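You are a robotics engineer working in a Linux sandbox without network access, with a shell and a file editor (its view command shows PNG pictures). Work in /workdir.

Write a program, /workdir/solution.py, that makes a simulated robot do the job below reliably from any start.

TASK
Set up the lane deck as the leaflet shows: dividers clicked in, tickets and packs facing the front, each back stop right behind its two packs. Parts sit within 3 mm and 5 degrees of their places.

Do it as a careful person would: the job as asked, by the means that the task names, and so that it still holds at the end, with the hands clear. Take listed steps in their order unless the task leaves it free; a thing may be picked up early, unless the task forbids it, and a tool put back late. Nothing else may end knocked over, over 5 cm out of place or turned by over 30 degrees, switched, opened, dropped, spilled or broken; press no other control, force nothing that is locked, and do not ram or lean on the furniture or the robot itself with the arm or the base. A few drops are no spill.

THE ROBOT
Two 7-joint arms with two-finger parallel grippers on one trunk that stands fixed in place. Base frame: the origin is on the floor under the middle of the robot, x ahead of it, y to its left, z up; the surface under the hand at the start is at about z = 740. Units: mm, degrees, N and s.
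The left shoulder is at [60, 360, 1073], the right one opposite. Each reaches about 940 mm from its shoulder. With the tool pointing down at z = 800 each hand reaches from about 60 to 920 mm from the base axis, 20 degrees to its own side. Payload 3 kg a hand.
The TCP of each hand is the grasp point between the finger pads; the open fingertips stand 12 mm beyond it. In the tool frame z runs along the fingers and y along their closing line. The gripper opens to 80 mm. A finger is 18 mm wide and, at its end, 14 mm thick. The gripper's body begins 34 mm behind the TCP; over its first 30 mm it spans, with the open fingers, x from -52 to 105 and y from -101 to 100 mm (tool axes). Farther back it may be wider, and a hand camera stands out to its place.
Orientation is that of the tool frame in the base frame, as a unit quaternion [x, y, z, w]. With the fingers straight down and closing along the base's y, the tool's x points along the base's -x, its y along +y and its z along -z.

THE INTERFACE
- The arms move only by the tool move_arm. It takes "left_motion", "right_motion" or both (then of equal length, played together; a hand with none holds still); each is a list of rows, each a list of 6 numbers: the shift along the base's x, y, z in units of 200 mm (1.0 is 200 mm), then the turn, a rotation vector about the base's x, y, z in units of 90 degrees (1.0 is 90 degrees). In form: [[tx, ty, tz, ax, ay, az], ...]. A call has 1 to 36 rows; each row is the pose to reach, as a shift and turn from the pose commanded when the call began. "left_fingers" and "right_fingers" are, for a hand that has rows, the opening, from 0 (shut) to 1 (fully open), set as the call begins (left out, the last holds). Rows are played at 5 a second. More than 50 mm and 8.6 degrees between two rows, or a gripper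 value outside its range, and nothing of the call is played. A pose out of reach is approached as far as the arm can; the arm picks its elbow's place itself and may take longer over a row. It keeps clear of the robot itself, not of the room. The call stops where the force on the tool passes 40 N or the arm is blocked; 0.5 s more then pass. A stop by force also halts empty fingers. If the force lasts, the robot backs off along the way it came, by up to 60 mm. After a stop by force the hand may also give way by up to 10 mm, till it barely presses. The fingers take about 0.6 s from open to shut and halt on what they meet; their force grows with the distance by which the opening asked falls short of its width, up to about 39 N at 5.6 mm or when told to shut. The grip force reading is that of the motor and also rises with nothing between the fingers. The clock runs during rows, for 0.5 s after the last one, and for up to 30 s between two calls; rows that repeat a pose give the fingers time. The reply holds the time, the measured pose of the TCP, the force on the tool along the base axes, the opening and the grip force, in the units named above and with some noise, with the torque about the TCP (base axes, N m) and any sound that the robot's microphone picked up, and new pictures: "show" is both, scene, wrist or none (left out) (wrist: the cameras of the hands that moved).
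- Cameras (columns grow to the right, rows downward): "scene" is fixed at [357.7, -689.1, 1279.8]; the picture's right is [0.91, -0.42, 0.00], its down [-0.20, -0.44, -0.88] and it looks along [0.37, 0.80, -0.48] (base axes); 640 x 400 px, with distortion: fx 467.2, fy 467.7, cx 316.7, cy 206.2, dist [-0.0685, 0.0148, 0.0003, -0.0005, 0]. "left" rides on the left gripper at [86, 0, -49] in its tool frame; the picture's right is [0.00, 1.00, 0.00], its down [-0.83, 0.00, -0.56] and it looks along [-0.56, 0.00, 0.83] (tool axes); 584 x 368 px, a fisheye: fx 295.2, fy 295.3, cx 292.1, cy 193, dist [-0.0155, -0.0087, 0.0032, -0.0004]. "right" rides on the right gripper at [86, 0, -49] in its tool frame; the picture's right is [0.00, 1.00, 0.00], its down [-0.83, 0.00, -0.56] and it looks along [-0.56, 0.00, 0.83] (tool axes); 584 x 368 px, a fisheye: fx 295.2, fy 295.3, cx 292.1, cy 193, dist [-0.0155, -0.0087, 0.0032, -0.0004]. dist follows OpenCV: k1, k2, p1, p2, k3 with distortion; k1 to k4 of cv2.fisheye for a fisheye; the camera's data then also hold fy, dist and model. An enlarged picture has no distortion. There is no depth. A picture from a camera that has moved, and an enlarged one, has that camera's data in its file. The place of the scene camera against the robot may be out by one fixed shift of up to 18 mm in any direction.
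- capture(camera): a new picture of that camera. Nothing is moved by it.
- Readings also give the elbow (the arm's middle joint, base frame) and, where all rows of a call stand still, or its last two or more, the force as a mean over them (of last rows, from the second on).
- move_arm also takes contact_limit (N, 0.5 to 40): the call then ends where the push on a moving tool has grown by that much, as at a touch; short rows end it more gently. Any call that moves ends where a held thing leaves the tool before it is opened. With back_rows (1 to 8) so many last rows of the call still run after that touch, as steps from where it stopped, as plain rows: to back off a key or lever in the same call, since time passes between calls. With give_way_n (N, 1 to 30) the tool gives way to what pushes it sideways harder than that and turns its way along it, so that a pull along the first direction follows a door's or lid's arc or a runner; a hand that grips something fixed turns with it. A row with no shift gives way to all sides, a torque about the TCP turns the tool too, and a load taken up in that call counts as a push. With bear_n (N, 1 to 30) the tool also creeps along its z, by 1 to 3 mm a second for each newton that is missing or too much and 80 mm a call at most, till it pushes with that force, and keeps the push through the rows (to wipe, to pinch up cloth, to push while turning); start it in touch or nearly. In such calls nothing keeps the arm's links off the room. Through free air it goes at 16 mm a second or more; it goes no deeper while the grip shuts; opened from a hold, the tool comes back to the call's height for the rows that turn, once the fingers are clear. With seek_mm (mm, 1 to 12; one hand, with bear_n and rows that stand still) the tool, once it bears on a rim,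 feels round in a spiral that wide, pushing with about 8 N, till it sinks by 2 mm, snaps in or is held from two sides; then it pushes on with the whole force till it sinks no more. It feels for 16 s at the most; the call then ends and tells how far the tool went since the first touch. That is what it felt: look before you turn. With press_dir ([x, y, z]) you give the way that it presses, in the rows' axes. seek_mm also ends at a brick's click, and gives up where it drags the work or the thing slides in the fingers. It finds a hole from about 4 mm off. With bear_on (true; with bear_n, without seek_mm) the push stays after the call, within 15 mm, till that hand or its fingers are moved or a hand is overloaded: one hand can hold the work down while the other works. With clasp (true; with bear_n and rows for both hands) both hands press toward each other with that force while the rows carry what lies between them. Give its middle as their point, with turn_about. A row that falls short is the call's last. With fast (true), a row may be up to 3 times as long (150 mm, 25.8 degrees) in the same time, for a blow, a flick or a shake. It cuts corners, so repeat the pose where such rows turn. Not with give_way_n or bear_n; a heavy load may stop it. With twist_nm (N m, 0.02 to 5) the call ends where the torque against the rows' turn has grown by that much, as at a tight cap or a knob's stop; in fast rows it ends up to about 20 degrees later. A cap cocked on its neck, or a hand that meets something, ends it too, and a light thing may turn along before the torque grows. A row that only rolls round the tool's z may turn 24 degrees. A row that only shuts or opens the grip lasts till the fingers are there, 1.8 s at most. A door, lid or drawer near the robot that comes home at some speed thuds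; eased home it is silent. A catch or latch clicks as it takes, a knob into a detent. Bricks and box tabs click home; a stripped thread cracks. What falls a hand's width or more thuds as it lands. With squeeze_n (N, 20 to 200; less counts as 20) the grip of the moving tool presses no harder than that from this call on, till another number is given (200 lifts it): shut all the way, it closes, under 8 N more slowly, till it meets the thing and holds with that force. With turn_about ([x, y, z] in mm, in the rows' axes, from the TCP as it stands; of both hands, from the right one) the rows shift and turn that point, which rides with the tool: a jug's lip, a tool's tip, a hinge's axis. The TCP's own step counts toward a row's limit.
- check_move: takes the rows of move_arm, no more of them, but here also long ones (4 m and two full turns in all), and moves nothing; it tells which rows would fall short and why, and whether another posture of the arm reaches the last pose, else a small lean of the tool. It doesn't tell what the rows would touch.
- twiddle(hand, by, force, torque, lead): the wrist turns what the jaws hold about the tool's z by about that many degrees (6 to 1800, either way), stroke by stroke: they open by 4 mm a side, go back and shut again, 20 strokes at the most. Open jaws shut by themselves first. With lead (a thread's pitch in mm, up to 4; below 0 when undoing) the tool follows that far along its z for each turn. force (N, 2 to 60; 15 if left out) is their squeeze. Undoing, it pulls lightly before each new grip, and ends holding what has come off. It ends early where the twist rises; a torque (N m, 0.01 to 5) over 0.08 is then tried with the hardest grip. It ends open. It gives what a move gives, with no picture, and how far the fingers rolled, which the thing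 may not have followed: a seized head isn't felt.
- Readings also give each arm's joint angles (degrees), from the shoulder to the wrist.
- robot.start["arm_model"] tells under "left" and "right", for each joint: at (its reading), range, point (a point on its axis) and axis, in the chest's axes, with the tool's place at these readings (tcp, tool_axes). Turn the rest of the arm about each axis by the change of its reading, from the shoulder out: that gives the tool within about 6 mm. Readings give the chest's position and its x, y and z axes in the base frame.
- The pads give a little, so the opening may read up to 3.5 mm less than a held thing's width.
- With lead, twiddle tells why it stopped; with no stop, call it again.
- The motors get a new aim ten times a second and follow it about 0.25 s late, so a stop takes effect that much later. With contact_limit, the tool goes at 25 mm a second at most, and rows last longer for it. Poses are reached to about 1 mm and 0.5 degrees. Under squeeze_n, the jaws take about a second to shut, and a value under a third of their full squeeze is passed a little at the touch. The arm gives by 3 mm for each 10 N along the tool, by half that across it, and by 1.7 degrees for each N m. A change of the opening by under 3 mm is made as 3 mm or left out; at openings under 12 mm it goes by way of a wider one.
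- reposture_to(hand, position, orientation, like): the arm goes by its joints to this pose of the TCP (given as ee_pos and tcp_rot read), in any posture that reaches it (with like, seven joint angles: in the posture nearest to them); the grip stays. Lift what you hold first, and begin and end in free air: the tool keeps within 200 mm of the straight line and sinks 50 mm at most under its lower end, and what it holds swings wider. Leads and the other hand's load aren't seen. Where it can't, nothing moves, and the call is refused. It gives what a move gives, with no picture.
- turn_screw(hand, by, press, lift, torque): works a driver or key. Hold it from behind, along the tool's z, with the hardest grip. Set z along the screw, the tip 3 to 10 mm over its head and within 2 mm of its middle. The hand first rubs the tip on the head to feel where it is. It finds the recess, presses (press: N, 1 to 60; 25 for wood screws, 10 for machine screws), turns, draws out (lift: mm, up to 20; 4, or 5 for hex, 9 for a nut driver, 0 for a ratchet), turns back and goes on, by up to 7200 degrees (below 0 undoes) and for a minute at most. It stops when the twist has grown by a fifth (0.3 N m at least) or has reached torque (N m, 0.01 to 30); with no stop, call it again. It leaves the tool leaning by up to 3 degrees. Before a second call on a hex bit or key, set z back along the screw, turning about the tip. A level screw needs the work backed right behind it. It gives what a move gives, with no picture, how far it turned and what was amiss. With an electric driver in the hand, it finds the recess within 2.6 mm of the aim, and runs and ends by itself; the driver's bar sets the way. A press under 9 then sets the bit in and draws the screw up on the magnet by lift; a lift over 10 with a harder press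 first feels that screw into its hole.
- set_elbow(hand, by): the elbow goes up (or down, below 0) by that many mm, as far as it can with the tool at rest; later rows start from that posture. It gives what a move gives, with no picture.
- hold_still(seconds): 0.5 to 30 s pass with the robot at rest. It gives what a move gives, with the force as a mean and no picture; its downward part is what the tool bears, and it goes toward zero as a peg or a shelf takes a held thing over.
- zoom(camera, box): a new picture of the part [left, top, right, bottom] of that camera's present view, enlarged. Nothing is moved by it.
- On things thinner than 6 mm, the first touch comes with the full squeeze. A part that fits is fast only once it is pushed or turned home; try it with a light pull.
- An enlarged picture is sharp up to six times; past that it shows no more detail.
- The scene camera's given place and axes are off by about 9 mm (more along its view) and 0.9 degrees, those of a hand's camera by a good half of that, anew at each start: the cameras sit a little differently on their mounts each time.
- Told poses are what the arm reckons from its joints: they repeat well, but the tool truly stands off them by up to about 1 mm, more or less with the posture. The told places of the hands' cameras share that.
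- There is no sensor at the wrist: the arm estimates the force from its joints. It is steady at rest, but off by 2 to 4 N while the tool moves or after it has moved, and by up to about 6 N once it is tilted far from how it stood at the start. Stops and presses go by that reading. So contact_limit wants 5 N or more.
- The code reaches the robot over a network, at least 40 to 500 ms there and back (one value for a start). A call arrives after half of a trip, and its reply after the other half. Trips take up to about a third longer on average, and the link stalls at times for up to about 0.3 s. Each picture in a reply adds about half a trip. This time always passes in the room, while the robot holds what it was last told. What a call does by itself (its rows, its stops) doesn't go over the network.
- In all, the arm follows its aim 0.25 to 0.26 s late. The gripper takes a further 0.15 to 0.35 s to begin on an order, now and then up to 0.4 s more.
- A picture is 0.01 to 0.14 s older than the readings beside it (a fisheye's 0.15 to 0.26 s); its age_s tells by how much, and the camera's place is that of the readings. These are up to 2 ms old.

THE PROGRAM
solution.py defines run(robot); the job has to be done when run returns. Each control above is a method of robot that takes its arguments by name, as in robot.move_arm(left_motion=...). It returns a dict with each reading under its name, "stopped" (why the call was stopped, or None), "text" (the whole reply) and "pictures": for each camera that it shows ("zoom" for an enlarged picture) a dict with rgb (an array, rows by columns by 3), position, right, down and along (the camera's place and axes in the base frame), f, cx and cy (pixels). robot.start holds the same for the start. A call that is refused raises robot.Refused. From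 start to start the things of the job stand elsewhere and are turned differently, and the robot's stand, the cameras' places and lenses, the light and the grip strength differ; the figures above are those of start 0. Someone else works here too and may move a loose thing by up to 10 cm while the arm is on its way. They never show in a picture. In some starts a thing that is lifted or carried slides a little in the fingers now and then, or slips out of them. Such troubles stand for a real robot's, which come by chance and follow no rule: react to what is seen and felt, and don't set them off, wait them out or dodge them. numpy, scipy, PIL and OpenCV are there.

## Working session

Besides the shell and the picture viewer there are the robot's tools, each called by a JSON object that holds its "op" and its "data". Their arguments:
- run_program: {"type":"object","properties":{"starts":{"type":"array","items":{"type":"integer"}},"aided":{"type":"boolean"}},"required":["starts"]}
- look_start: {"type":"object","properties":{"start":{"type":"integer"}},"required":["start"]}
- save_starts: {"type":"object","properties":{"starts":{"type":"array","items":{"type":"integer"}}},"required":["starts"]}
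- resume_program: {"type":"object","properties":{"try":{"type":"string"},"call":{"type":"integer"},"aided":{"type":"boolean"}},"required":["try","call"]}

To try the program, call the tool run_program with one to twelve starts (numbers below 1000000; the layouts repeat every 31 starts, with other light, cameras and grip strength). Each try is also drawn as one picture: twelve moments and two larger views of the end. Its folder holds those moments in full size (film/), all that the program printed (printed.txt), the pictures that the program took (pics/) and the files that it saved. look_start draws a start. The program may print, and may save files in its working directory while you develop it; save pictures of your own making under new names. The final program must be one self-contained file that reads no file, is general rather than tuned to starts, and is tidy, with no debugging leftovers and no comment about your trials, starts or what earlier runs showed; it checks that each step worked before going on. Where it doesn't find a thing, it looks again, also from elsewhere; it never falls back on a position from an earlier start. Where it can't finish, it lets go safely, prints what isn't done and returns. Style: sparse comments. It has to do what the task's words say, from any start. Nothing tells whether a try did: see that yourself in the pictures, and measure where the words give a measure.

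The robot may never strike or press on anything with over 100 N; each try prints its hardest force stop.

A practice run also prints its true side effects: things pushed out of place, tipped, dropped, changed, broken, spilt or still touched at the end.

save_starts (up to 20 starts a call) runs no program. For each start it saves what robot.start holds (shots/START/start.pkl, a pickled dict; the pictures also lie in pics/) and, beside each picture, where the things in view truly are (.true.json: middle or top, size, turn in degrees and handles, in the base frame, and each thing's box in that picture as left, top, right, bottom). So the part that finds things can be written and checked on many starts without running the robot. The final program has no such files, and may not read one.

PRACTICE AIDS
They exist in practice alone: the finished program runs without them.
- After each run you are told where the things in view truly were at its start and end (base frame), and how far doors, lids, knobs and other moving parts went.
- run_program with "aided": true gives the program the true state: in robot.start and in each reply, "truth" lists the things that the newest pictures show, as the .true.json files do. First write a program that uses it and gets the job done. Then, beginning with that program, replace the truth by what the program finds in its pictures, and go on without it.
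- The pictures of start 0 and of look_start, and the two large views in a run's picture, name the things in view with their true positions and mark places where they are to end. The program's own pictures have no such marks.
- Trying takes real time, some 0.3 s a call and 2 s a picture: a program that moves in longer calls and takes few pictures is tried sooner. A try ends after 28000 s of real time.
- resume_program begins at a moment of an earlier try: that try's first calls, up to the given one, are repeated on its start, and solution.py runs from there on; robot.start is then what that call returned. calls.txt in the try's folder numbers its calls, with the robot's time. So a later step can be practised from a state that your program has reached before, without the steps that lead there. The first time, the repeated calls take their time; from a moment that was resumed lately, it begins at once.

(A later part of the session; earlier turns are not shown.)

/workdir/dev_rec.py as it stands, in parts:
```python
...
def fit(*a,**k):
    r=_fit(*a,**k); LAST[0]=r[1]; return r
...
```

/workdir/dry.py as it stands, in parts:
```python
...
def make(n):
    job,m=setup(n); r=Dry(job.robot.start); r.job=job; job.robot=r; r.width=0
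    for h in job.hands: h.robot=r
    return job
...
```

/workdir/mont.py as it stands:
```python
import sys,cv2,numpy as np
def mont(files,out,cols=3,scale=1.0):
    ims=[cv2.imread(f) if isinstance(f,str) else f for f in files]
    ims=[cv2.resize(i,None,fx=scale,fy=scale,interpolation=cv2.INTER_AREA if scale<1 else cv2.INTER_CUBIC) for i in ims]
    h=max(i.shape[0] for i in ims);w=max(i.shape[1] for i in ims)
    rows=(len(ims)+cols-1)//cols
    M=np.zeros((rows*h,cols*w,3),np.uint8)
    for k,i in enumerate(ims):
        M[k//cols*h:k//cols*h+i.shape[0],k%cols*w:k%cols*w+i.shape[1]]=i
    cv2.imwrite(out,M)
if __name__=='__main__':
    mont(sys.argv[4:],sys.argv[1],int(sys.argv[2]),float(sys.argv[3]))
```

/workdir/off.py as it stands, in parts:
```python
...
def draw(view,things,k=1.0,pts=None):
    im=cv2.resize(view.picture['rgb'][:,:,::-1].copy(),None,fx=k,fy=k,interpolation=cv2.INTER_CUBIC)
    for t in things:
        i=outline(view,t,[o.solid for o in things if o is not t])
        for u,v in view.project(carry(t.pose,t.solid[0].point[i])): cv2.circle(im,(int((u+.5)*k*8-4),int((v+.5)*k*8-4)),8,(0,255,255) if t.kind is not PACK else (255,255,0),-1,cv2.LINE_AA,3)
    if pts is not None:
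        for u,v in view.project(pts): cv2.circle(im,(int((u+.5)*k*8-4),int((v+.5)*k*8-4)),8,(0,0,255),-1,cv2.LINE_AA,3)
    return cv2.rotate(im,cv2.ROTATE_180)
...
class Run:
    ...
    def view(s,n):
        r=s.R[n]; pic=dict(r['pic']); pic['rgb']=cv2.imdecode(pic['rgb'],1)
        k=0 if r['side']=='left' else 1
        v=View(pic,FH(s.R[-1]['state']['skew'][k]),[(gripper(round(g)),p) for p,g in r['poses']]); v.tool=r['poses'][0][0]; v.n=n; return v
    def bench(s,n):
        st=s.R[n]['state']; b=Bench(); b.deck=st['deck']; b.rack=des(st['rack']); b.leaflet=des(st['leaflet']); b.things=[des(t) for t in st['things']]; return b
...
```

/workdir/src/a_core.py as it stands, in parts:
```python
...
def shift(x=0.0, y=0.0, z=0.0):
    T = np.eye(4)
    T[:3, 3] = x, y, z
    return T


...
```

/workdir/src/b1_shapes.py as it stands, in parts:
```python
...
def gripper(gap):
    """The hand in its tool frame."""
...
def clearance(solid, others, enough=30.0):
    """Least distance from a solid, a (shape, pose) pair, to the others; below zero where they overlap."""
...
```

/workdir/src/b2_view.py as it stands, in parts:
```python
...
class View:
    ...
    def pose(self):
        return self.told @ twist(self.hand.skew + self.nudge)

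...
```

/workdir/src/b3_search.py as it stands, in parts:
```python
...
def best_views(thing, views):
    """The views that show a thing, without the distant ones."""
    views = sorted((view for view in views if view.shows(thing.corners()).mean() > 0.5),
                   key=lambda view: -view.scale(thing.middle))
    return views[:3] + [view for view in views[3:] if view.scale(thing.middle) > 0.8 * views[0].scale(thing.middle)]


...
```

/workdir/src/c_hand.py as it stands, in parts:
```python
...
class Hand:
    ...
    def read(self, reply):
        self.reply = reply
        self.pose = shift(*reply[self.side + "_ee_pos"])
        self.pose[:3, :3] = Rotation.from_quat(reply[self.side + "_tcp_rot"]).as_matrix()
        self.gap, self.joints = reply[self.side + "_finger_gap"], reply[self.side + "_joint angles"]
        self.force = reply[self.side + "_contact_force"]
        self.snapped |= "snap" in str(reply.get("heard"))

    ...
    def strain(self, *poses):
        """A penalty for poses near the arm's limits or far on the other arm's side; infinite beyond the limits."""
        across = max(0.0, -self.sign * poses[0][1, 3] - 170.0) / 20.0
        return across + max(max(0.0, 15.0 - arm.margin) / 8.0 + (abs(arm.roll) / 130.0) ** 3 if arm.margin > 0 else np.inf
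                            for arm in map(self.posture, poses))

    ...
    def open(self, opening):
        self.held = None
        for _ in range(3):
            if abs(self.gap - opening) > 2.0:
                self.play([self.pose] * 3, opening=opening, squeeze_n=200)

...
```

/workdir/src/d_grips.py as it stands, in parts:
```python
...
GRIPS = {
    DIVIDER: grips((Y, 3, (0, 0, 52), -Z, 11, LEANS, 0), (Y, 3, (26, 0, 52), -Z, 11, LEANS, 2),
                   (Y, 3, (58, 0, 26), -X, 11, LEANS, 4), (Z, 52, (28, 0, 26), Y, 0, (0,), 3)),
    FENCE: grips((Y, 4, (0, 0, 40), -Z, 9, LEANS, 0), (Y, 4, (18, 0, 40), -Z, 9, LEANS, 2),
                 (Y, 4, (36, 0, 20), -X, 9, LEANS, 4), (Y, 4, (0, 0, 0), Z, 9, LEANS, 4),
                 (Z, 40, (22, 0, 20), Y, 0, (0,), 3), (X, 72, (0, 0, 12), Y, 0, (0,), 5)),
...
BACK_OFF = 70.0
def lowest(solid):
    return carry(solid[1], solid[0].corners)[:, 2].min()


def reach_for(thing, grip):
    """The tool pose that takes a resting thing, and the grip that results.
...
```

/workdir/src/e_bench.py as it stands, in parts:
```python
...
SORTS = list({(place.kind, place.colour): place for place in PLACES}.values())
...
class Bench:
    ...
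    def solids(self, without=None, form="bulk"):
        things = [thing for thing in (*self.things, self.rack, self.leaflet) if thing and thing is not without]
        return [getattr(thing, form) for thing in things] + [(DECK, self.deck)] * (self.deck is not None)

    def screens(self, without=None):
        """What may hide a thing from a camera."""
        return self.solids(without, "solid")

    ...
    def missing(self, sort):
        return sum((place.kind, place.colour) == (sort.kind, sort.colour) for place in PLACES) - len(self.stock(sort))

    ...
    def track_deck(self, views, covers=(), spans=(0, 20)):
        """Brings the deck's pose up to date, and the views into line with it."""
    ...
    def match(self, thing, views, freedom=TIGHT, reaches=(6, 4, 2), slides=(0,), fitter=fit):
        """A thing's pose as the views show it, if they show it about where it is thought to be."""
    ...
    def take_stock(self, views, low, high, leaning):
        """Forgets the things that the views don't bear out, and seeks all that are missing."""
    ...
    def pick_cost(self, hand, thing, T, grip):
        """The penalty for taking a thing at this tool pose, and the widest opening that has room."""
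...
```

{"op": "run_program", "data": {"starts": [33,38,39,41], "aided": true}}

```text
start 33: the program ran to its end; ended at 1140 s after 596 calls; force stops 0; side effects: none; picture: runs/027_start33/film.png
truly, at the start (base frame, mm): aloe price fence middle [828.0, 319.0, 766.0], turned -113.0 degrees; back stop middle [749.0, 233.0, 788.0], turned -113.0 degrees; aloe mini wipes pack middle [609.0, -213.0, 768.0], turned -75.0 degrees; aloe mini wipes pack middle [732.0, -314.0, 768.0], turned -65.0 degrees; peach price fence middle [865.0, 304.0, 766.0], turned -113.0 degrees; back stop middle [786.0, 218.0, 788.0], turned -113.0 degrees; peach mini wipes pack middle [521.0, -182.0, 768.0], turned -110.0 degrees; peach mini wipes pack middle [576.0, -361.0, 768.0], turned -61.0 degrees; violet price fence middle [791.0, 334.0, 766.0], turned -113.0 degrees; back stop middle [823.0, 202.0, 788.0], turned -113.0 degrees; violet mini wipes pack middle [799.0, -149.0, 768.0], turned -103.0 degrees; violet mini wipes pack middle [634.0, -322.0, 768.0], turned -92.0 degrees; lane divider middle [578.0, 185.0, 766.0], turned -87.0 degrees; lane divider middle [642.0, 238.0, 766.0], turned -76.0 degrees; lane divider middle [562.0, 309.0, 745.0], turned 83.0 degrees; lane divider middle [576.0, 376.0, 766.0], turned -69.0 degrees
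truly, at the end (base frame, mm): aloe price fence middle [555.0, 89.0, 778.0], turned -90.0 degrees; back stop middle [747.0, 234.0, 788.0], turned -113.0 degrees; aloe mini wipes pack middle [609.0, -213.0, 768.0], turned -75.0 degrees; aloe mini wipes pack middle [732.0, -314.0, 768.0], turned -65.0 degrees; peach price fence middle [785.0, 283.0, 758.0], turned -94.0 degrees; back stop middle [784.0, 218.0, 788.0], turned -113.0 degrees; peach mini wipes pack middle [521.0, -182.0, 768.0], turned -110.0 degrees; peach mini wipes pack middle [576.0, -361.0, 768.0], turned -61.0 degrees; violet price fence middle [556.0, -70.0, 778.0], turned -90.0 degrees; back stop middle [821.0, 203.0, 788.0], turned -113.0 degrees; violet mini wipes pack middle [799.0, -149.0, 768.0], turned -103.0 degrees; violet mini wipes pack middle [634.0, -322.0, 768.0], turned -92.0 degrees; lane divider middle [624.0, 130.0, 784.0], turned -90.0 degrees; lane divider middle [624.0, 50.0, 784.0], turned -90.0 degrees; lane divider middle [624.0, -30.0, 784.0], turned -90.0 degrees; lane divider middle [624.0, -110.0, 784.0], turned -90.0 degrees
.00>
    <orange price fence [785.8 283.3 758. ] h-94 u-0.10>
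    rack <rack [807.3 278.  748. ] h-113 u1.00> missing [] seated 6
pick <orange price fence [785.8 283.3 758. ] h-94 u-0.10> <orange price fence [-68.   0.  10.] h-90 u1.00> t=1095
      confirm orange price fence views[162] True [-1.5  0.   0.4  0.1  1.6  0.2] 0.74 ERR [1.3 1.1 0. ] y-1.3 tilt90
no hand can get at the orange price fence
search [786.3 284.1 758. ] t=1095
  take_stock views[163, 164, 165, 166] [596.3  94.1] [976.3 474.1] t=1114
    <back stop [783.2 219.2 788. ] h-112 u1.00>
    <back stop [820.6 204.2 788. ] h-115 u1.00>
    <violet pack [ 799.6 -148.8  768. ] h-103 u1.00>
    <violet pack [ 634.8 -321.6  768. ] h-92 u1.00>
    <orange pack [ 520.5 -181.8  768. ] h-110 u1.00>
    <orange pack [ 575.7 -360.6  768. ] h-61 u1.00>
    <green pack [ 609.6 -213.6  768. ] h-76 u1.00>
    <green pack [ 731.5 -314.7  768. ] h-65 u1.00>
    <back stop [746.3 235.1 788.4] h-112 u1.00>
    <orange price fence [785.8 283.2 758. ] h-94 u-0.10>
    rack <rack [807.3 278.  748. ] h-113 u1.00> missing [] seated 6
pick <orange price fence [785.8 283.2 758. ] h-94 u-0.10> <orange price fence [-68.   0.  10.] h-90 u1.00> t=1114
      confirm orange price fence views[167] True [-1.3  0.   0.3  0.1  1.4  0.1] 0.78 ERR [1.2 1.  0. ] y-1.3 tilt90
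no hand can get at the orange price fence
search [786.2 284.  758. ] t=1114
  take_stock views[168, 169, 170, 171] [596.2  94. ] [976.2 474. ] t=1133
    <back stop [783.1 219.3 788. ] h-112 u1.00>
    <back stop [820.4 204.2 788. ] h-115 u1.00>
    <violet pack [ 799.6 -148.8  768. ] h-103 u1.00>
    <violet pack [ 634.8 -321.6  768. ] h-92 u1.00>
    <orange pack [ 520.5 -181.8  768. ] h-110 u1.00>
    <orange pack [ 575.7 -360.6  768. ] h-61 u1.00>
    <green pack [ 609.6 -213.6  768. ] h-76 u1.00>
    <green pack [ 731.5 -314.7  768. ] h-65 u1.00>
    <back stop [746.2 235.  788.4] h-112 u1.00>
    <orange price fence [785.8 283.1 758. ] h-94 u-0.10>
    rack <rack [807.3 278.  748. ] h-113 u1.00> missing [] seated 6
pick <orange price fence [785.8 283.1 758. ] h-94 u-0.10> <orange price fence [-68.   0.  10.] h-90 u1.00> t=1133
      confirm orange price fence views[172] True [-1.4  0.   0.4  0.1  1.7  0.2] 0.72 ERR [1.2 0.9 0. ] y-1.4 tilt90
no hand can get at the orange price fence
Not in place: orange price fence, violet pack, orange pack, green pack, violet pack, orange pack, green pack, back stop, back stop, back stop
real 1392 sim 1139.5 looks 173

start 38: the program ran to its end; ended at 1487 s after 679 calls; force stops 0; side effects: none; picture: runs/027_start38/film.png
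truly, at the start (base frame, mm): aloe price fence middle [816.0, 458.0, 766.0], turned -91.0 degrees; back stop middle [773.0, 348.0, 788.0], turned -91.0 degrees; aloe mini wipes pack middle [640.0, -83.0, 768.0], turned -74.0 degrees; aloe mini wipes pack middle [788.0, -103.0, 768.0], turned -87.0 degrees; peach price fence middle [856.0, 457.0, 766.0], turned -91.0 degrees; back stop middle [813.0, 348.0, 788.0], turned -91.0 degrees; peach mini wipes pack middle [758.0, -14.0, 768.0], turned -99.0 degrees; peach mini wipes pack middle [484.0, -174.0, 768.0], turned -124.0 degrees; violet price fence middle [776.0, 458.0, 766.0], turned -91.0 degrees; back stop middle [853.0, 347.0, 788.0], turned -91.0 degrees; violet mini wipes pack middle [698.0, -95.0, 768.0], turned -85.0 degrees; violet mini wipes pack middle [665.0, -239.0, 768.0], turned -105.0 degrees; lane divider middle [609.0, 307.0, 766.0], turned -103.0 degrees; lane divider middle [573.0, 362.0, 766.0], turned -92.0 degrees; lane divider middle [632.0, 411.0, 766.0], turned -91.0 degrees; lane divider middle [677.0, 471.0, 766.0], turned -120.0 degrees
truly, at the end (base frame, mm): aloe price fence middle [555.0, 190.0, 778.0], turned 90.0 degrees; back stop middle [753.0, 347.0, 788.0], turned -92.0 degrees; aloe mini wipes pack middle [603.0, 180.0, 796.0], turned 179.0 degrees; aloe mini wipes pack middle [569.0, 190.0, 797.0], turned -90.0 degrees; peach price fence middle [556.0, 110.0, 778.0], turned -90.0 degrees; back stop middle [793.0, 346.0, 788.0], turned -93.0 degrees; peach mini wipes pack middle [578.0, 109.0, 796.0], turned -90.0 degrees; peach mini wipes pack middle [604.0, 110.0, 796.0], turned -91.0 degrees; violet price fence middle [555.0, 30.0, 778.0], turned -90.0 degrees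; back stop middle [833.0, 344.0, 788.0], turned -93.0 degrees; violet mini wipes pack middle [605.0, 29.0, 796.0], turned -90.0 degrees; violet mini wipes pack middle [578.0, 29.0, 796.0], turned -90.0 degrees; lane divider middle [624.0, 70.0, 784.0], turned -90.0 degrees; lane divider middle [624.0, 230.0, 784.0], turned -90.0 degrees; lane divider middle [624.0, -10.0, 784.0], turned -90.0 degrees; lane divider middle [624.0, 150.0, 784.0], turned -90.0 degrees
00> missing [] seated 11
pick <green pack [575.  200.  795.1] h-43 u1.00> <green pack [-46.  80.  28.] h-90 u1.00> t=1390
      confirm green pack views[179] True [10.9  5.5 -0.  -0.  -0.  -4.1] 0.45 ERR [17.7  6.5 -1.9] y42.5 tilt20
no hand can get at the green pack
search [586.7 196.5 795.1] t=1402
    elbow left [58.5, 2.0, -33.1] [58.5, 2.0, -33.1]
    deck [-0.   0.2  0. ] 0.83 [0.2, 0.3, 0.0, 0.2, 0.1]
  take_stock views[180, 181, 182, 183, 184] [396.7   6.5] [776.7 386.5] t=1430
      confirm green pack views[180, 181, 182, 184, 183] False [0. 0. 0. 0. 0. 0.] 0.34 ERR [ 11.3 -20.5  -1.9] y70.7 tilt20
    <back stop [793.5 345.3 788. ] h-91 u1.00>
    <back stop [833.6 343.5 788. ] h-91 u1.00>
    <back stop [752.2 346.3 788.7] h-92 u1.00>
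    <green pack [585.8 197.4 795.1] h-49 u1.00>
    <green pack [580.3 169.5 795.1] h161 u1.00>
    rack <rack [794.5 409.2 748. ] h-93 u1.00> missing [] seated 11
pick <green pack [585.8 197.4 795.1] h-49 u1.00> <green pack [-46.  80.  28.] h-90 u1.00> t=1430
      confirm green pack views[185] True [ 1.1  3.   0.   0.  -0.  -6.4] 0.53 ERR [19.8  8.5 -1.9] y34.3 tilt20
no hand can get at the green pack
search [588.8 198.5 795.1] t=1438
    elbow left [48.0, 2.1, -22.9] [48.0, 2.1, -22.9]
    elbow left [37.9, 20.1, -23.7] [38.0, 20.1, -23.7]
    elbow left [37.8, -12.1, -23.2] [37.8, -12.1, -23.2]
    elbow left [40.9, 3.0, -35.3] [40.9, 3.0, -35.3]
    elbow left [42.2, 14.6, -31.1] [42.2, 14.6, -31.1]
    deck [ 0.   0.1 -0. ] 0.85 [0.1, 0.4, 0.1, 0.2, 0.2]
  take_stock views[186, 187, 188, 189, 190] [398.8   8.5] [778.8 388.5] t=1467
      confirm green pack views[187, 190, 186, 189, 188] False [0. 0. 0. 0. 0. 0.] 0.35 ERR [19.8  8.6 -1.9] y34.3 tilt20
      confirm green pack views[186, 187, 188, 190, 189] False [0. 0. 0. 0. 0. 0.] 0.32 ERR [ 11.4 -20.5  -1.9] y70.7 tilt20
    <back stop [793.5 345.3 788. ] h-91 u1.00>
    <back stop [833.6 343.5 788. ] h-91 u1.00>
    <back stop [752.  346.2 788.7] h-92 u1.00>
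    <green pack [588.8 198.6 795.1] h-56 u1.00>
    <green pack [580.4 169.5 795.1] h161 u1.00>
    rack <rack [794.5 409.2 748. ] h-93 u1.00> missing [] seated 11
pick <green pack [588.8 198.6 795.1] h-56 u1.00> <green pack [-46.  80.  28.] h-90 u1.00> t=1467
      confirm green pack views[191] True [-0.6  0.2 -0.   0.   0.   7.9] 0.51 ERR [19.7  9.2 -1.9] y42.2 tilt20
no hand can get at the green pack
Not in place: green pack, green pack, back stop, back stop, back stop
real 1731 sim 1486.7 looks 192

start 39: the program ran to its end; ended at 675 s after 382 calls; force stops 0; side effects: none; picture: runs/027_start39/film.png
truly, at the start (base frame, mm): aloe price fence middle [857.0, 297.0, 766.0], turned -93.0 degrees; back stop middle [810.0, 189.0, 788.0], turned -93.0 degrees; aloe mini wipes pack middle [503.0, -157.0, 768.0], turned -64.0 degrees; aloe mini wipes pack middle [723.0, -372.0, 768.0], turned -100.0 degrees; peach price fence middle [897.0, 294.0, 766.0], turned -93.0 degrees; back stop middle [850.0, 187.0, 788.0], turned -93.0 degrees; peach mini wipes pack middle [659.0, -188.0, 768.0], turned -114.0 degrees; peach mini wipes pack middle [462.0, -293.0, 768.0], turned -74.0 degrees; violet price fence middle [817.0, 299.0, 766.0], turned -93.0 degrees; back stop middle [890.0, 184.0, 788.0], turned -93.0 degrees; violet mini wipes pack middle [739.0, -163.0, 768.0], turned -96.0 degrees; violet mini wipes pack middle [576.0, -216.0, 768.0], turned -118.0 degrees; lane divider middle [546.0, 204.0, 766.0], turned -66.0 degrees; lane divider middle [683.0, 221.0, 766.0], turned -73.0 degrees; lane divider middle [669.0, 308.0, 766.0], turned -91.0 degrees; lane divider middle [491.0, 341.0, 766.0], turned -90.0 degrees
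truly, at the end (base frame, mm): aloe price fence middle [556.0, 90.0, 778.0], turned -90.0 degrees; back stop middle [734.0, 200.0, 788.0], turned -95.0 degrees; aloe mini wipes pack middle [503.0, -157.0, 768.0], turned -64.0 degrees; aloe mini wipes pack middle [723.0, -372.0, 768.0], turned -100.0 degrees; peach price fence middle [555.0, 10.0, 778.0], turned -90.0 degrees; back stop middle [771.0, 197.0, 788.0], turned -95.0 degrees; peach mini wipes pack middle [659.0, -188.0, 768.0], turned -114.0 degrees; peach mini wipes pack middle [462.0, -293.0, 768.0], turned -74.0 degrees; violet price fence middle [696.0, 228.0, 742.0], turned -92.0 degrees; back stop middle [816.0, 194.0, 788.0], turned -95.0 degrees; violet mini wipes pack middle [739.0, -163.0, 768.0], turned -96.0 degrees; violet mini wipes pack middle [576.0, -216.0, 768.0], turned -118.0 degrees; lane divider middle [624.0, 50.0, 784.0], turned -90.0 degrees; lane divider middle [624.0, -30.0, 784.0], turned -90.0 degrees; lane divider middle [624.0, -110.0, 784.0], turned -90.0 degrees; lane divider middle [624.0, 130.0, 784.0], turned -90.0 degrees
1.00> missing [] seated 6
pick <violet price fence [695.2 227.5 742. ] h88 u0.00> <violet price fence [-68. -80.  10.] h-90 u1.00> t=614
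      confirm violet price fence views[109] True [ 0.2 -0.   0.8 -0.  -0.3  0. ] 0.62 ERR [ 0.  -0.4 -0. ] y-0.1 tilt90
no hand can get at the violet price fence
search [696.  227.6 742. ] t=617
    elbow left [51.3, 18.6, -34.8] [51.3, 18.6, -34.8]
  take_stock views[110, 111, 112, 113, 114] [506.   37.6] [886.  417.6] t=639
    <back stop [733.3 199.5 788. ] h-95 u1.00>
    <back stop [770.9 196.2 787.9] h-95 u1.00>
    <back stop [815.7 192.9 787.9] h-95 u1.00>
    <violet pack [ 576.1 -216.1  768. ] h-118 u1.00>
    <violet pack [ 738.9 -163.9  768. ] h-96 u1.00>
    <orange pack [ 460.9 -294.   768. ] h-75 u1.00>
    <orange pack [ 658.1 -188.2  768. ] h-114 u1.00>
    <green pack [ 722.  -372.6  768. ] h-101 u1.00>
    <green pack [ 502.8 -156.8  768. ] h-64 u1.00>
    <violet price fence [695.1 227.3 742. ] h88 u0.00>
    rack <rack [781.4 260.  748. ] h-94 u1.00> missing [] seated 6
pick <violet price fence [695.1 227.3 742. ] h88 u0.00> <violet price fence [-68. -80.  10.] h-90 u1.00> t=639
      confirm violet price fence views[115] True [-0.1 -0.   0.9 -0.  -0.1  0. ] 0.66 ERR [ 0.  -0.9 -0. ] y-0.1 tilt90
no hand can get at the violet price fence
search [696.  227.1 742. ] t=642
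    elbow left [43.0, 17.2, -26.0] [43.0, 17.2, -26.0]
  take_stock views[116, 117, 118, 119, 120] [506.   37.1] [886.  417.1] t=665
    <back stop [733.1 199.6 788. ] h-95 u1.00>
    <back stop [770.7 196.2 787.9] h-95 u1.00>
    <back stop [815.3 193.1 787.9] h-95 u1.00>
    <violet pack [ 576.1 -216.1  768. ] h-118 u1.00>
    <violet pack [ 738.9 -163.9  768. ] h-96 u1.00>
    <orange pack [ 460.9 -294.   768. ] h-75 u1.00>
    <orange pack [ 658.1 -188.2  768. ] h-114 u1.00>
    <green pack [ 722.  -372.6  768. ] h-101 u1.00>
    <green pack [ 502.8 -156.8  768. ] h-64 u1.00>
    <violet price fence [695.1 227.4 742. ] h88 u0.00>
    rack <rack [781.4 260.  748. ] h-94 u1.00> missing [] seated 6
pick <violet price fence [695.1 227.4 742. ] h88 u0.00> <violet price fence [-68. -80.  10.] h-90 u1.00> t=665
      confirm violet price fence views[121] True [ 0.4 -0.   1.  -0.  -0.3  0. ] 0.63 ERR [ 0.1 -0.4 -0. ] y-0.1 tilt90
no hand can get at the violet price fence
Not in place: violet price fence, violet pack, orange pack, green pack, violet pack, orange pack, green pack, back stop, back stop, back stop
real 819 sim 675.3 looks 122

start 41: the program ran to its end; ended at 536 s after 304 calls; force stops 0; side effects: none; picture: runs/027_start41/film.png
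truly, at the start (base frame, mm): aloe price fence middle [855.0, 263.0, 766.0], turned -86.0 degrees; back stop middle [822.0, 151.0, 788.0], turned -86.0 degrees; aloe mini wipes pack middle [559.0, -247.0, 768.0], turned -97.0 degrees; aloe mini wipes pack middle [786.0, -365.0, 768.0], turned -76.0 degrees; peach price fence middle [894.0, 266.0, 766.0], turned -86.0 degrees; back stop middle [862.0, 154.0, 788.0], turned -86.0 degrees; peach mini wipes pack middle [779.0, -151.0, 768.0], turned -86.0 degrees; peach mini wipes pack middle [603.0, -388.0, 768.0], turned 170.0 degrees; violet price fence middle [815.0, 261.0, 766.0], turned -86.0 degrees; back stop middle [902.0, 157.0, 788.0], turned -86.0 degrees; violet mini wipes pack middle [682.0, -260.0, 768.0], turned -103.0 degrees; violet mini wipes pack middle [712.0, -421.0, 768.0], turned -58.0 degrees; lane divider middle [601.0, 143.0, 766.0], turned -83.0 degrees; lane divider middle [617.0, 207.0, 766.0], turned -83.0 degrees; lane divider middle [675.0, 257.0, 766.0], turned -94.0 degrees; lane divider middle [668.0, 338.0, 766.0], turned -73.0 degrees
truly, at the end (base frame, mm): aloe price fence middle [855.0, 263.0, 766.0], turned -86.0 degrees; back stop middle [822.0, 151.0, 788.0], turned -86.0 degrees; aloe mini wipes pack middle [559.0, -247.0, 768.0], turned -97.0 degrees; aloe mini wipes pack middle [786.0, -365.0, 768.0], turned -76.0 degrees; peach price fence middle [894.0, 266.0, 766.0], turned -86.0 degrees; back stop middle [862.0, 154.0, 788.0], turned -86.0 degrees; peach mini wipes pack middle [779.0, -151.0, 768.0], turned -86.0 degrees; peach mini wipes pack middle [603.0, -388.0, 768.0], turned 170.0 degrees; violet price fence middle [815.0, 261.0, 766.0], turned -86.0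 degrees; back stop middle [902.0, 157.0, 788.0], turned -86.0 degrees; violet mini wipes pack middle [682.0, -260.0, 768.0], turned -103.0 degrees; violet mini wipes pack middle [712.0, -421.0, 768.0], turned -58.0 degrees; lane divider middle [674.0, -160.0, 784.0], turned -90.0 degrees; lane divider middle [674.0, 0.0, 784.0], turned -90.0 degrees; lane divider middle [674.0, -80.0, 784.0], turned -90.0 degrees; lane divider middle [674.0, 61.0, 770.0], turned -27.0 degrees
  2.1  2.5] y-63.2 tilt90
    <violet price fence [814.3 259.9 766. ] h-86 u1.00>
    <green price fence [853.9 262.7 766. ] h-86 u1.00>
    <orange price fence [893.6 265.6 766. ] h-85 u1.00>
    <back stop [820.8 150.5 788. ] h-86 u1.00>
    <back stop [862.  153.2 788. ] h-88 u1.00>
    <back stop [902.1 156.3 788. ] h-87 u1.00>
    <violet pack [ 711.6 -421.6  768. ] h-58 u1.00>
    <violet pack [ 681.7 -260.5  768. ] h-103 u1.00>
    <orange pack [ 602.3 -388.7  768. ] h170 u1.00>
    <orange pack [ 777.5 -151.2  768. ] h-86 u1.00>
    <green pack [ 785.5 -365.6  768. ] h-77 u1.00>
    <green pack [ 558.1 -246.8  768. ] h-97 u1.00>
    <divider [673.4  63.1 772.5] h180 u0.12>
    rack <rack [856.3 217.7 748. ] h-86 u1.00> missing [] seated 3
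pick <divider [673.4  63.1 772.5] h180 u0.12> <divider [  0.  120.   15.5] h0 u1.00> t=502
      confirm divider views[95] True [ 0.  -0.   0.2  0.   0.1  0. ] 0.62 ERR [-0.7  2.3  2.5] y-63.0 tilt90
no hand can get at the divider
search [673.3  63.3 772.5] t=505
    elbow left [55.9, 25.6, -25.9] [55.9, 25.6, -25.9]
    deck [0. 0. 0.] 0.89 [0.2, 0.2, 0.2, 0.3, 0.2]
  take_stock views[96, 97, 98, 99, 100] [ 483.3 -126.7] [863.3 253.3] t=526
      confirm divider views[100, 98, 99, 97, 96] False [0. 0. 0. 0. 0. 0.] 0.43 ERR [-0.7  2.4  2.5] y-63.0 tilt90
    <violet price fence [814.3 259.9 766. ] h-86 u1.00>
    <green price fence [853.9 262.7 766. ] h-86 u1.00>
    <orange price fence [893.6 265.6 766. ] h-85 u1.00>
    <back stop [820.9 150.5 788. ] h-86 u1.00>
    <back stop [862.2 153.5 788. ] h-87 u1.00>
    <back stop [902.1 156.3 788. ] h-87 u1.00>
    <violet pack [ 711.6 -421.6  768. ] h-58 u1.00>
    <violet pack [ 681.7 -260.5  768. ] h-103 u1.00>
    <orange pack [ 602.3 -388.7  768. ] h170 u1.00>
    <orange pack [ 777.5 -151.2  768. ] h-86 u1.00>
    <green pack [ 785.5 -365.6  768. ] h-77 u1.00>
    <green pack [ 558.1 -246.8  768. ] h-97 u1.00>
    <divider [673.3  63.4 772.5] h180 u0.12>
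    rack <rack [856.3 217.7 748. ] h-86 u1.00> missing [] seated 3
pick <divider [673.3  63.4 772.5] h180 u0.12> <divider [  0.  120.   15.5] h0 u1.00> t=526
      confirm divider views[101] True [-0.  -0.   0.1  0.  -0.  -0. ] 0.61 ERR [-0.6  2.5  2.5] y-63.1 tilt90
no hand can get at the divider
Not in place: divider, violet price fence, orange price fence, green price fence, violet pack, orange pack, green pack, violet pack, orange pack, green pack, back stop, back stop, back stop
real 647 sim 536.1 looks 102
```

```bash
cd /workdir; for s in 33 38 39 41; do echo "== $s"; grep -n "DROP\|CHECK\|^[a-z].* the \|^the \|^no \|hand_over\|put_down\|^press\|^slide\|Traceback" runs/027_start$s/printed.txt | grep -v "0.0 0.0 0.0 0.0 seated\|slipped" | cut -c1-130 | awk '{k=$0; sub(/^[0-9]+:/,"",k); if(k!=p)print; p=k}'; done
```

```text
== 33
30:  DROP <divider [622.8  95.1 860.4] h0 u1.00>
78:hand_over left grip(w3 at[20.5  0.  42.5] in[-0.5  0.  -0.9]) t=216
89:  CHECK divider 0.7 0.1 2.8 0.2 NOT SEATED
90:press <divider [624.6 -29.5 785.7] h-0 u1.00> <divider [  0.  -40.   15.5] h0 u1.00> t=297
136:slide_rack [-19.9   2.2   0. ] t=409
147:  DROP <violet price fence [770.2 340.2 811.6] h-112 u1.00>
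170:  DROP <orange price fence [777.9 313.8 875.3] h-112 u1.00>
207:slide_rack [19.8 -2.8 -0. ] t=566
218:  DROP <green price fence [572.4 110.1 857.4] h-92 u1.00>
262:hand_over right grip(w4 at[15.7  0.  31.3] in[-0.3  0.  -1. ]) t=707
281:hand_over left grip(w4 at[15.7  0.  31.3] in[-0.3  0.  -1. ]) t=795
287:hand_over right grip(w4 at[18.  0. 31.] in[ 0.  0. -1.]) t=835
299:the orange price fence is not to be found
365:no hand can get at the orange price fence
== 38
28:  DROP <divider [676.1 470.8 810.8] h-30 u1.00>
92:  DROP <divider [572.  361.2 810.7] h-2 u1.00>
118:hand_over left grip(w3 at[-20.5   0.   42.5] in[ 0.5  0.  -0.9]) t=319
149:slide_rack [-20.   -1.3   0. ] t=452
160:  DROP <violet price fence [554.   52.5 855. ] h-90 u1.00>
197:  DROP <green price fence [690.  375.4 835.4] h-92 u1.00>
218:hand_over left grip(w4 at[-27.   0.  20.] in[1. 0. 0.]) t=668
221:hand_over right grip(w4 at[15.7  0.  31.3] in[-0.3  0.  -1. ]) t=695
245:  CHECK violet pack -0.1 1.0 0.0 0.5 seated
252:  DROP <orange pack [750.3 -14.5 819.1] h-98 u1.00>
279:  CHECK orange pack 1.0 -0.9 0.0 1.2 seated
290:  CHECK green pack 1.1 -0.6 0.0 1.1 seated
303:  CHECK orange pack 23.0 -1.9 0.0 0.6 NOT SEATED
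308:    CHECK orange pack -1.2 -0.7 0.0 0.4 seated
321:  CHECK violet pack 22.7 0.9 0.0 0.3 NOT SEATED
325:    CHECK violet pack 0.2 -0.1 0.0 0.3 seated
333:  DROP <green pack [628.2 168.1 901.8] h-90 u1.00>
351:the green pack is not where it was
364:no hand can get at the green pack
417:the green pack is not where it was
431:no hand can get at the green pack
== 39
90:slide_rack [-69.4   9.5   0. ] t=276
101:  DROP <violet price fence [731.3 275.7 848.9] h-94 u1.00>
150:no hand can get at the violet price fence
== 41
62:  DROP <divider [671.7 100.3 861. ] h0 u1.00>
86:no hand can get at the divider
125:the divider is not where it was
147:no hand can get at the divider
```

```bash
cd /workdir && cat > t30.py <<'E'
from off import *
ims=[]
for name,ns in (('027_start33',(168,172)),('027_start38',(187,191)),('027_start39',(117,121)),('027_start41',(97,101))):
    r=Run(name)
    for n in ns:
        v=r.view(n); b=r.bench(ns[1])
        im=draw(v,[t for t in b.things if not t.place],520/max(v.size)); cv2.putText(im,f"{name} {n}",(3,15),0,.5,(0,0,255),2); ims.append(im)
mont(ims,'v/a.png',4)
E
python3 t30.py
```

```text
(no output)
```

View /workdir/v/a.png

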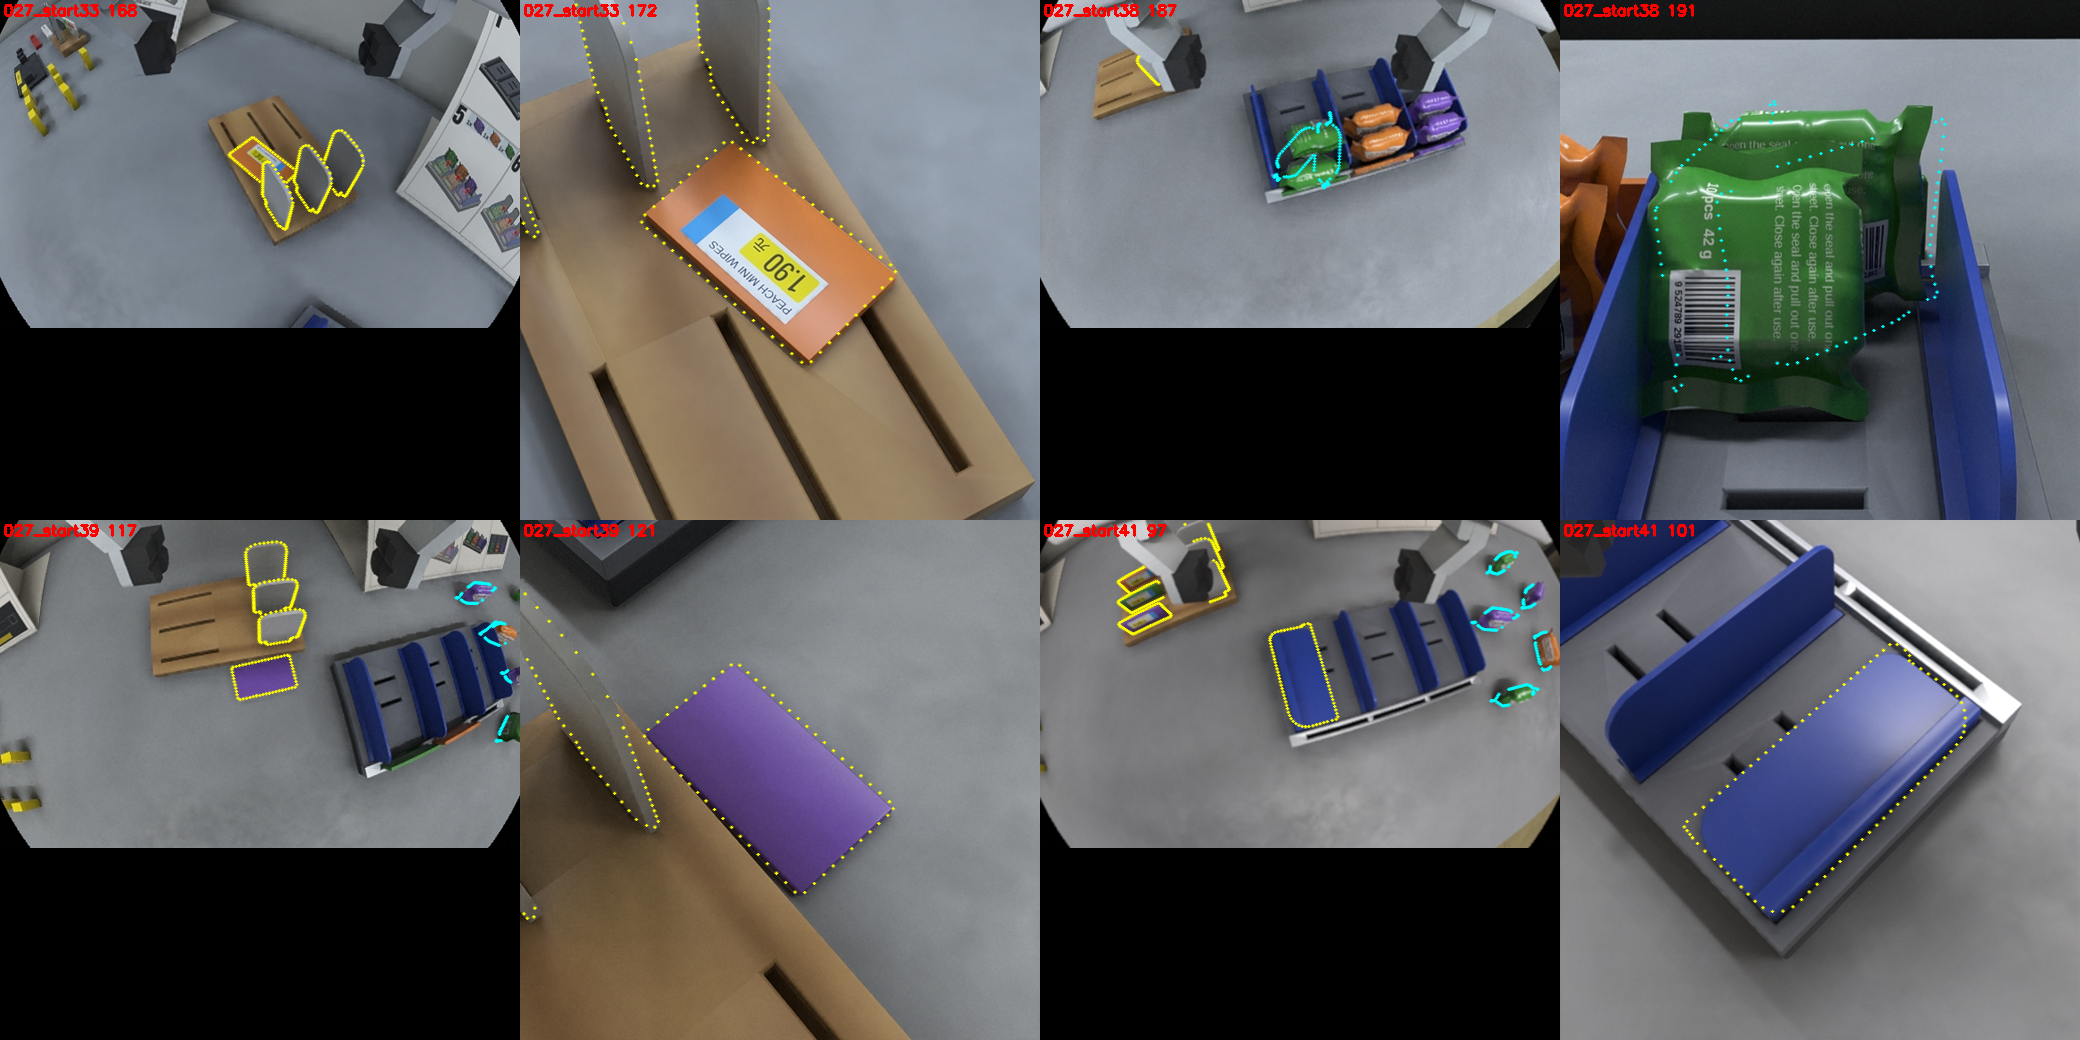

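```bash
cd /workdir && cat t10.py | head -50; cat > t31.py <<'E'
from dry import *
def state(name,n,lay):
    job=make(lay); r=Run(name); job.bench=r.bench(n); return job
if __name__=='__main__':
  for name,n,lay in (('027_start33',172,2),('027_start39',121,8),('027_start41',101,10)):
    job=state(name,n,lay); b=job.bench
    t=[t for t in b.things if not t.upright][0]; print(name,t,t.middle,t.pose[:3,:3].round(2).tolist())
    for hand,grip in product(job.hands,GRIPS[t.kind]):
        if (t.pose@grip.pose)[2,2]<-0.65:
            T,g=reach_for(t,grip)
            st=hand.strain(T,T@shift(z=-BACK_OFF),shift(z=45)@T)
            if st<np.inf:
                so=b.solids(t); names=[str(x) for x in b.things if x is not t]+['rack','leaflet','deck']
                rooms=sorted((round(clearance((gripper(grip.release),T),[s]),1),nm) for s,nm in zip(so,names))[:2]
                print(' ',hand.side,grip.width,grip.pose[:3,3],round(st,1),g.cost,rooms,b.pick_cost(hand,t,T,g),round(lowest((gripper(grip.release),T)),1))
E
python3 t31.py
```

```text
# offline planner check over all layouts, from truth
from off import *
import json
class FR:
    class Refused(Exception): pass
    def __init__(s,st): s.start=st
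def truth(s):
    T={}
    for f in glob.glob(f'/workdir/shots/{s}/pics/*.true.json'):
        d=json.load(open(f))
        for t in (d if isinstance(d,list) else d['things']): T[(t['name'],tuple(t['centre']))]=t
    return list(T.values())
def thing_of(t):
    n=t['name']; kind=DIVIDER if 'divider' in n else FENCE if 'fence' in n else STOP if 'stop' in n else PACK
    col='blue' if kind is DIVIDER else 'white' if kind is STOP else {'aloe':'green','peach':'orange','violet':'violet'}[n.split()[0]]
    P=turn(z=t['yaw']+90*(kind is DIVIDER))
    if t['tilt']>45: P=P@turn(x=97 if kind is DIVIDER else 90)
    th=Thing(kind,col,shift(*t['centre'])@P@shift(*-kind.shape.middle))
    return th.lowered(740) if t['tilt']>45 else th
def setup(s):
    st=pickle.load(open(f'/workdir/shots/{s}/start.pkl','rb'))
    job=Job(FR(st)); b=job.bench
    V=[View(st['pictures'][h.side],h,[h.solid]) for h in job.hands]
    b.find_leaflet(V)
    b.deck,m=max((spot([v],shift(640,0,768),RIMS,(180,260),range(-21,22,3)) for v in V),key=lambda e:e[1])
    b.things=[thing_of(t) for t in truth(s)]
    F=[t for t in b.things if t.kind is FENCE]
    b.rack=Thing(RACK,'wood',shift(*np.mean([t.pose[:3,3] for t in F],0))@turn(z=heading(F[0].pose[:,0]))@shift(46,0,-6))
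    return job,m
if __name__=='__main__':
  for s in map(int,sys.argv[1:]) if sys.argv[1:] else range(31):
    job,m=setup(s); b=job.bench; t0=time.time(); out=[]
    for step in STEPS:
        places=list(step)
        while places:
            if any(t.kind is places[0].kind for t in b.racked()):
                way=job.rack_way()
                if way is not None:
                    out.append(f'[{way[0]:.0f},{way[1]:.0f}]')
                    for p in b.racked()+[b.rack]: p.pose=shift(*way)@p.pose
                    job.drawn=job.drawn+way
            th,place=job.choose(places); c,h,g=job.plan(th,place)
            b.things.remove(th)
            if h: 
                oc,tk=job.onward(h,reach_for(th,g)[1],place)
                out.append(f"{th.kind.name.split()[-1][0]}{h.side[0].upper()}{c:.0f}"+('' if g.width<30 else f'w{g.width}')+('H' if tk else 'S' if oc==10 else '?' if oc>=40 else ''))
            else: out.append('NONE')
            th.pose=b.target(place).pose; th.place=place; b.things.append(th); places.remove(place)
    print(s,round(m,2),*out,f'{time.time()-t0:.0f}s',flush=True)
027_start33 orange price fence [785.78 283.13 758.04] [[-0.06, -0.09, 0.99], [-1.0, 0.04, -0.06], [-0.04, -0.99, -0.1]]
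  left 40 [22.  0. 20.] 0.0 3.0 [(np.float64(-16.2), 'back stop'), (np.float64(-15.9), 'back stop')] (inf, None) 752.8
  left 40 [22.  0. 20.] 1.3 3.0 [(np.float64(-15.9), 'back stop'), (np.float64(-8.0), 'back stop')] (inf, None) 752.8
  left 40 [-22.   0.  20.] 0.0 3.0 [(np.float64(-3.2), 'rack'), (np.float64(6.7), 'back stop')] (inf, None) 752.8
  left 40 [-22.   0.  20.] 1.2 3.0 [(np.float64(-13.1), 'back stop'), (np.float64(-3.2), 'rack')] (inf, None) 752.8
  left 72 [ 0.  0. 12.] 1.1 5.0 [(np.float64(-19.8), 'back stop'), (np.float64(-3.2), 'rack')] (inf, None) 752.8
  left 72 [ 0.  0. 12.] 0.0 5.0 [(np.float64(-19.8), 'back stop'), (np.float64(-3.2), 'rack')] (inf, None) 752.8
027_start39 violet price fence [695.07 227.42 741.98] [[0.03, -0.0, 1.0], [1.0, -0.0, -0.03], [0.0, 1.0, 0.0]]
  left 40 [22. -0. 20.] 0.0 3.0 [(np.float64(-6.5), 'rack'), (np.float64(5.6), 'back stop')] (inf, None) 740.0
  left 40 [22. -0. 20.] 1.3 3.0 [(np.float64(-6.5), 'rack'), (np.float64(0.2), 'divider')] (inf, None) 740.0
  left 40 [-22.  -0.  20.] 0.0 3.0 [(np.float64(-20.0), 'back stop'), (np.float64(-18.0), 'back stop')] (inf, None) 740.0
  left 40 [-22.  -0.  20.] 1.9 3.0 [(np.float64(-20.0), 'back stop'), (np.float64(-18.0), 'back stop')] (inf, None) 740.0
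  left 72 [ 0. -0. 12.] 0.1 5.0 [(np.float64(-7.4), 'back stop'), (np.float64(-4.8), 'divider')] (inf, None) 740.0
  left 72 [ 0. -0. 12.] 0.9 5.0 [(np.float64(-5.1), 'back stop'), (np.float64(-4.8), 'divider')] (inf, None) 740.0
027_start41 divider [673.29  63.36 772.54] [[-1.0, -0.0, 0.0], [0.0, -0.12, 0.99], [-0.0, 0.99, 0.12]]
  left 52 [28. -0. 26.] 0.2 3.0 [(np.float64(-4.6), 'deck'), (np.float64(-0.1), 'divider')] (inf, None) 762.5
  left 52 [28. -0. 26.] 0.6 3.0 [(np.float64(-4.6), 'deck'), (np.float64(-0.1), 'divider')] (inf, None) 762.5
  left 52 [-28.  -0.  26.] 0.2 3.0 [(np.float64(-4.6), 'deck'), (np.float64(-0.1), 'divider')] (inf, None) 762.5
  left 52 [-28.  -0.  26.] 0.6 3.0 [(np.float64(-4.6), 'deck'), (np.float64(-0.1), 'divider')] (inf, None) 762.5
  right 52 [28. -0. 26.] 0.2 3.0 [(np.float64(-4.6), 'deck'), (np.float64(-0.1), 'divider')] (inf, None) 762.5
  right 52 [28. -0. 26.] 0.4 3.0 [(np.float64(-4.6), 'deck'), (np.float64(-0.1), 'divider')] (inf, None) 762.5
  right 52 [-28.  -0.  26.] 0.2 3.0 [(np.float64(-4.6), 'deck'), (np.float64(-0.1), 'divider')] (inf, None) 762.5
  right 52 [-28.  -0.  26.] 0.5 3.0 [(np.float64(-4.6), 'deck'), (np.float64(-0.1), 'divider')] (inf, None) 762.5
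```

```bash
cd /workdir && cat > t32.py <<'E'
# replays recorded searches offline: name -> first search after each drop
from off import *
import re
def searches(name):
    r=Run(name); L=open(glob.glob(f'/workdir/runs/{name}*/printed.txt')[0]).read().split('\n'); out=[]; fresh=False
    for l in L:
        if 'slipped' in l: fresh=True; what=l
        m=re.match(r'\s*take_stock views\[(.*?)\] \[(.*?)\] \[(.*?)\]',l)
        if m and fresh:
            fresh=False; out.append((what,[int(x) for x in m[1].split(',')],np.array(m[2].split(),float),np.array(m[3].split(),float)))
    return r,out
def replay(r,ns,low,high):
    b=r.bench(ns[-1]); V=[r.view(n) for n in ns]
    if np.linalg.norm((low+high)/2-b.deck[:2,3])<150: b.track_deck(V,spans=(0,20,120))
    old={id(t):(t,t.place) for t in b.things}; t0=time.time()
    b.take_stock(V,low,high,True)
    T={}
    for n in ns:
        for t in r.R[n]['truth'] or []: T[(t['name'],tuple(t['centre']))]=t
    return b,V,[t for t in b.things if id(t) not in old or old[id(t)][1] is not t.place],list(T.values()),time.time()-t0
NAMES={'green':'aloe','orange':'peach','violet':'violet'}
def terr(t,T):
    c=[x for x in T if t.kind.name.split()[-1] in x['name'] and NAMES.get(t.colour,'') in x['name']]
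    if not c: return 'no truth'
    x=min(c,key=lambda x:np.linalg.norm(x['centre']-t.middle)); tilt=np.degrees(np.arccos(t.pose[2,2]))
    return f"d{np.round(t.middle-x['centre'],1)} z{x['centre'][2]:.0f} tilt{tilt:.0f}/{x['tilt']}"
if __name__=='__main__':
    for name in sys.argv[1:]:
        name,*only=name.split(':')
        r,S=searches(name)
        for k,(what,ns,low,high) in enumerate(S):
            if only and str(k) not in only: continue
            b,V,new,T,dt=replay(r,ns,low,high)
            print(name,k,ns[0],'|',' ; '.join(f"{t} {terr(t,T)} s{fit(t,best_views(t,V),(.01,)*6,(2,),b.screens(t))[1]:.2f}" for t in new),'MISSING' if any(map(b.missing,SORTS)) else '',[str(s) for s in SORTS if b.missing(s)] or '',f'{dt:.0f}s',flush=True)
E
python3 t32.py 026_start32 027_start33 027_start38 027_start39 027_start41
```

```text
026_start32 0 68 | green price fence d[-1.  -1.3 -0. ] z766 tilt1/0 s0.74   3s
026_start32 1 74 | green price fence d[-0.6 -0.5 -0. ] z742 tilt90/90 s0.91   4s
027_start33 0 18 | divider d[-0.2  1.3 -1.2] z794 tilt0/0 s0.79   1s
027_start33 1 63 | violet price fence d[-0.7  0.9 -0. ] z742 tilt90/90 s0.77   4s
027_start33 2 70 |  MISSING ['orange price fence'] 6s
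027_start33 3 85 | green price fence d[-0.4  1.6 -0. ] z742 tilt90/90 s0.95 MISSING ['orange price fence'] 2s
027_start38 0 18 | divider d[-1.  -1.2 -4. ] z749 tilt97/85 s0.71   2s
027_start38 1 40 | divider d[-0.5 -0.9 -0.5] z766 tilt0/0 s0.83   1s
027_start38 2 67 | violet price fence d[-1.3 -0.6 -0.9] z778 tilt3/3 s0.77   0s
027_start38 3 82 | green price fence d[-1.7 -0.4 -0. ] z742 tilt90/90 s0.84   2s
027_start38 4 109 | orange pack d[-0.5 -1.1 -0. ] z768 tilt0/0 s0.73   3s
027_start38 5 143 | green pack d[12.9  3.3 -1.9] z797 tilt0/20 s0.44 ; green pack d[-12.7  -6.8  -0.9] z796 tilt0/90 s0.32   9s
027_start39 0 52 | violet price fence d[-1.2  0.5 -0. ] z742 tilt90/90 s0.75   3s
027_start41 0 34 | divider d[-3.9 -1.   2.5] z770 tilt97/90 s0.61   2s
```

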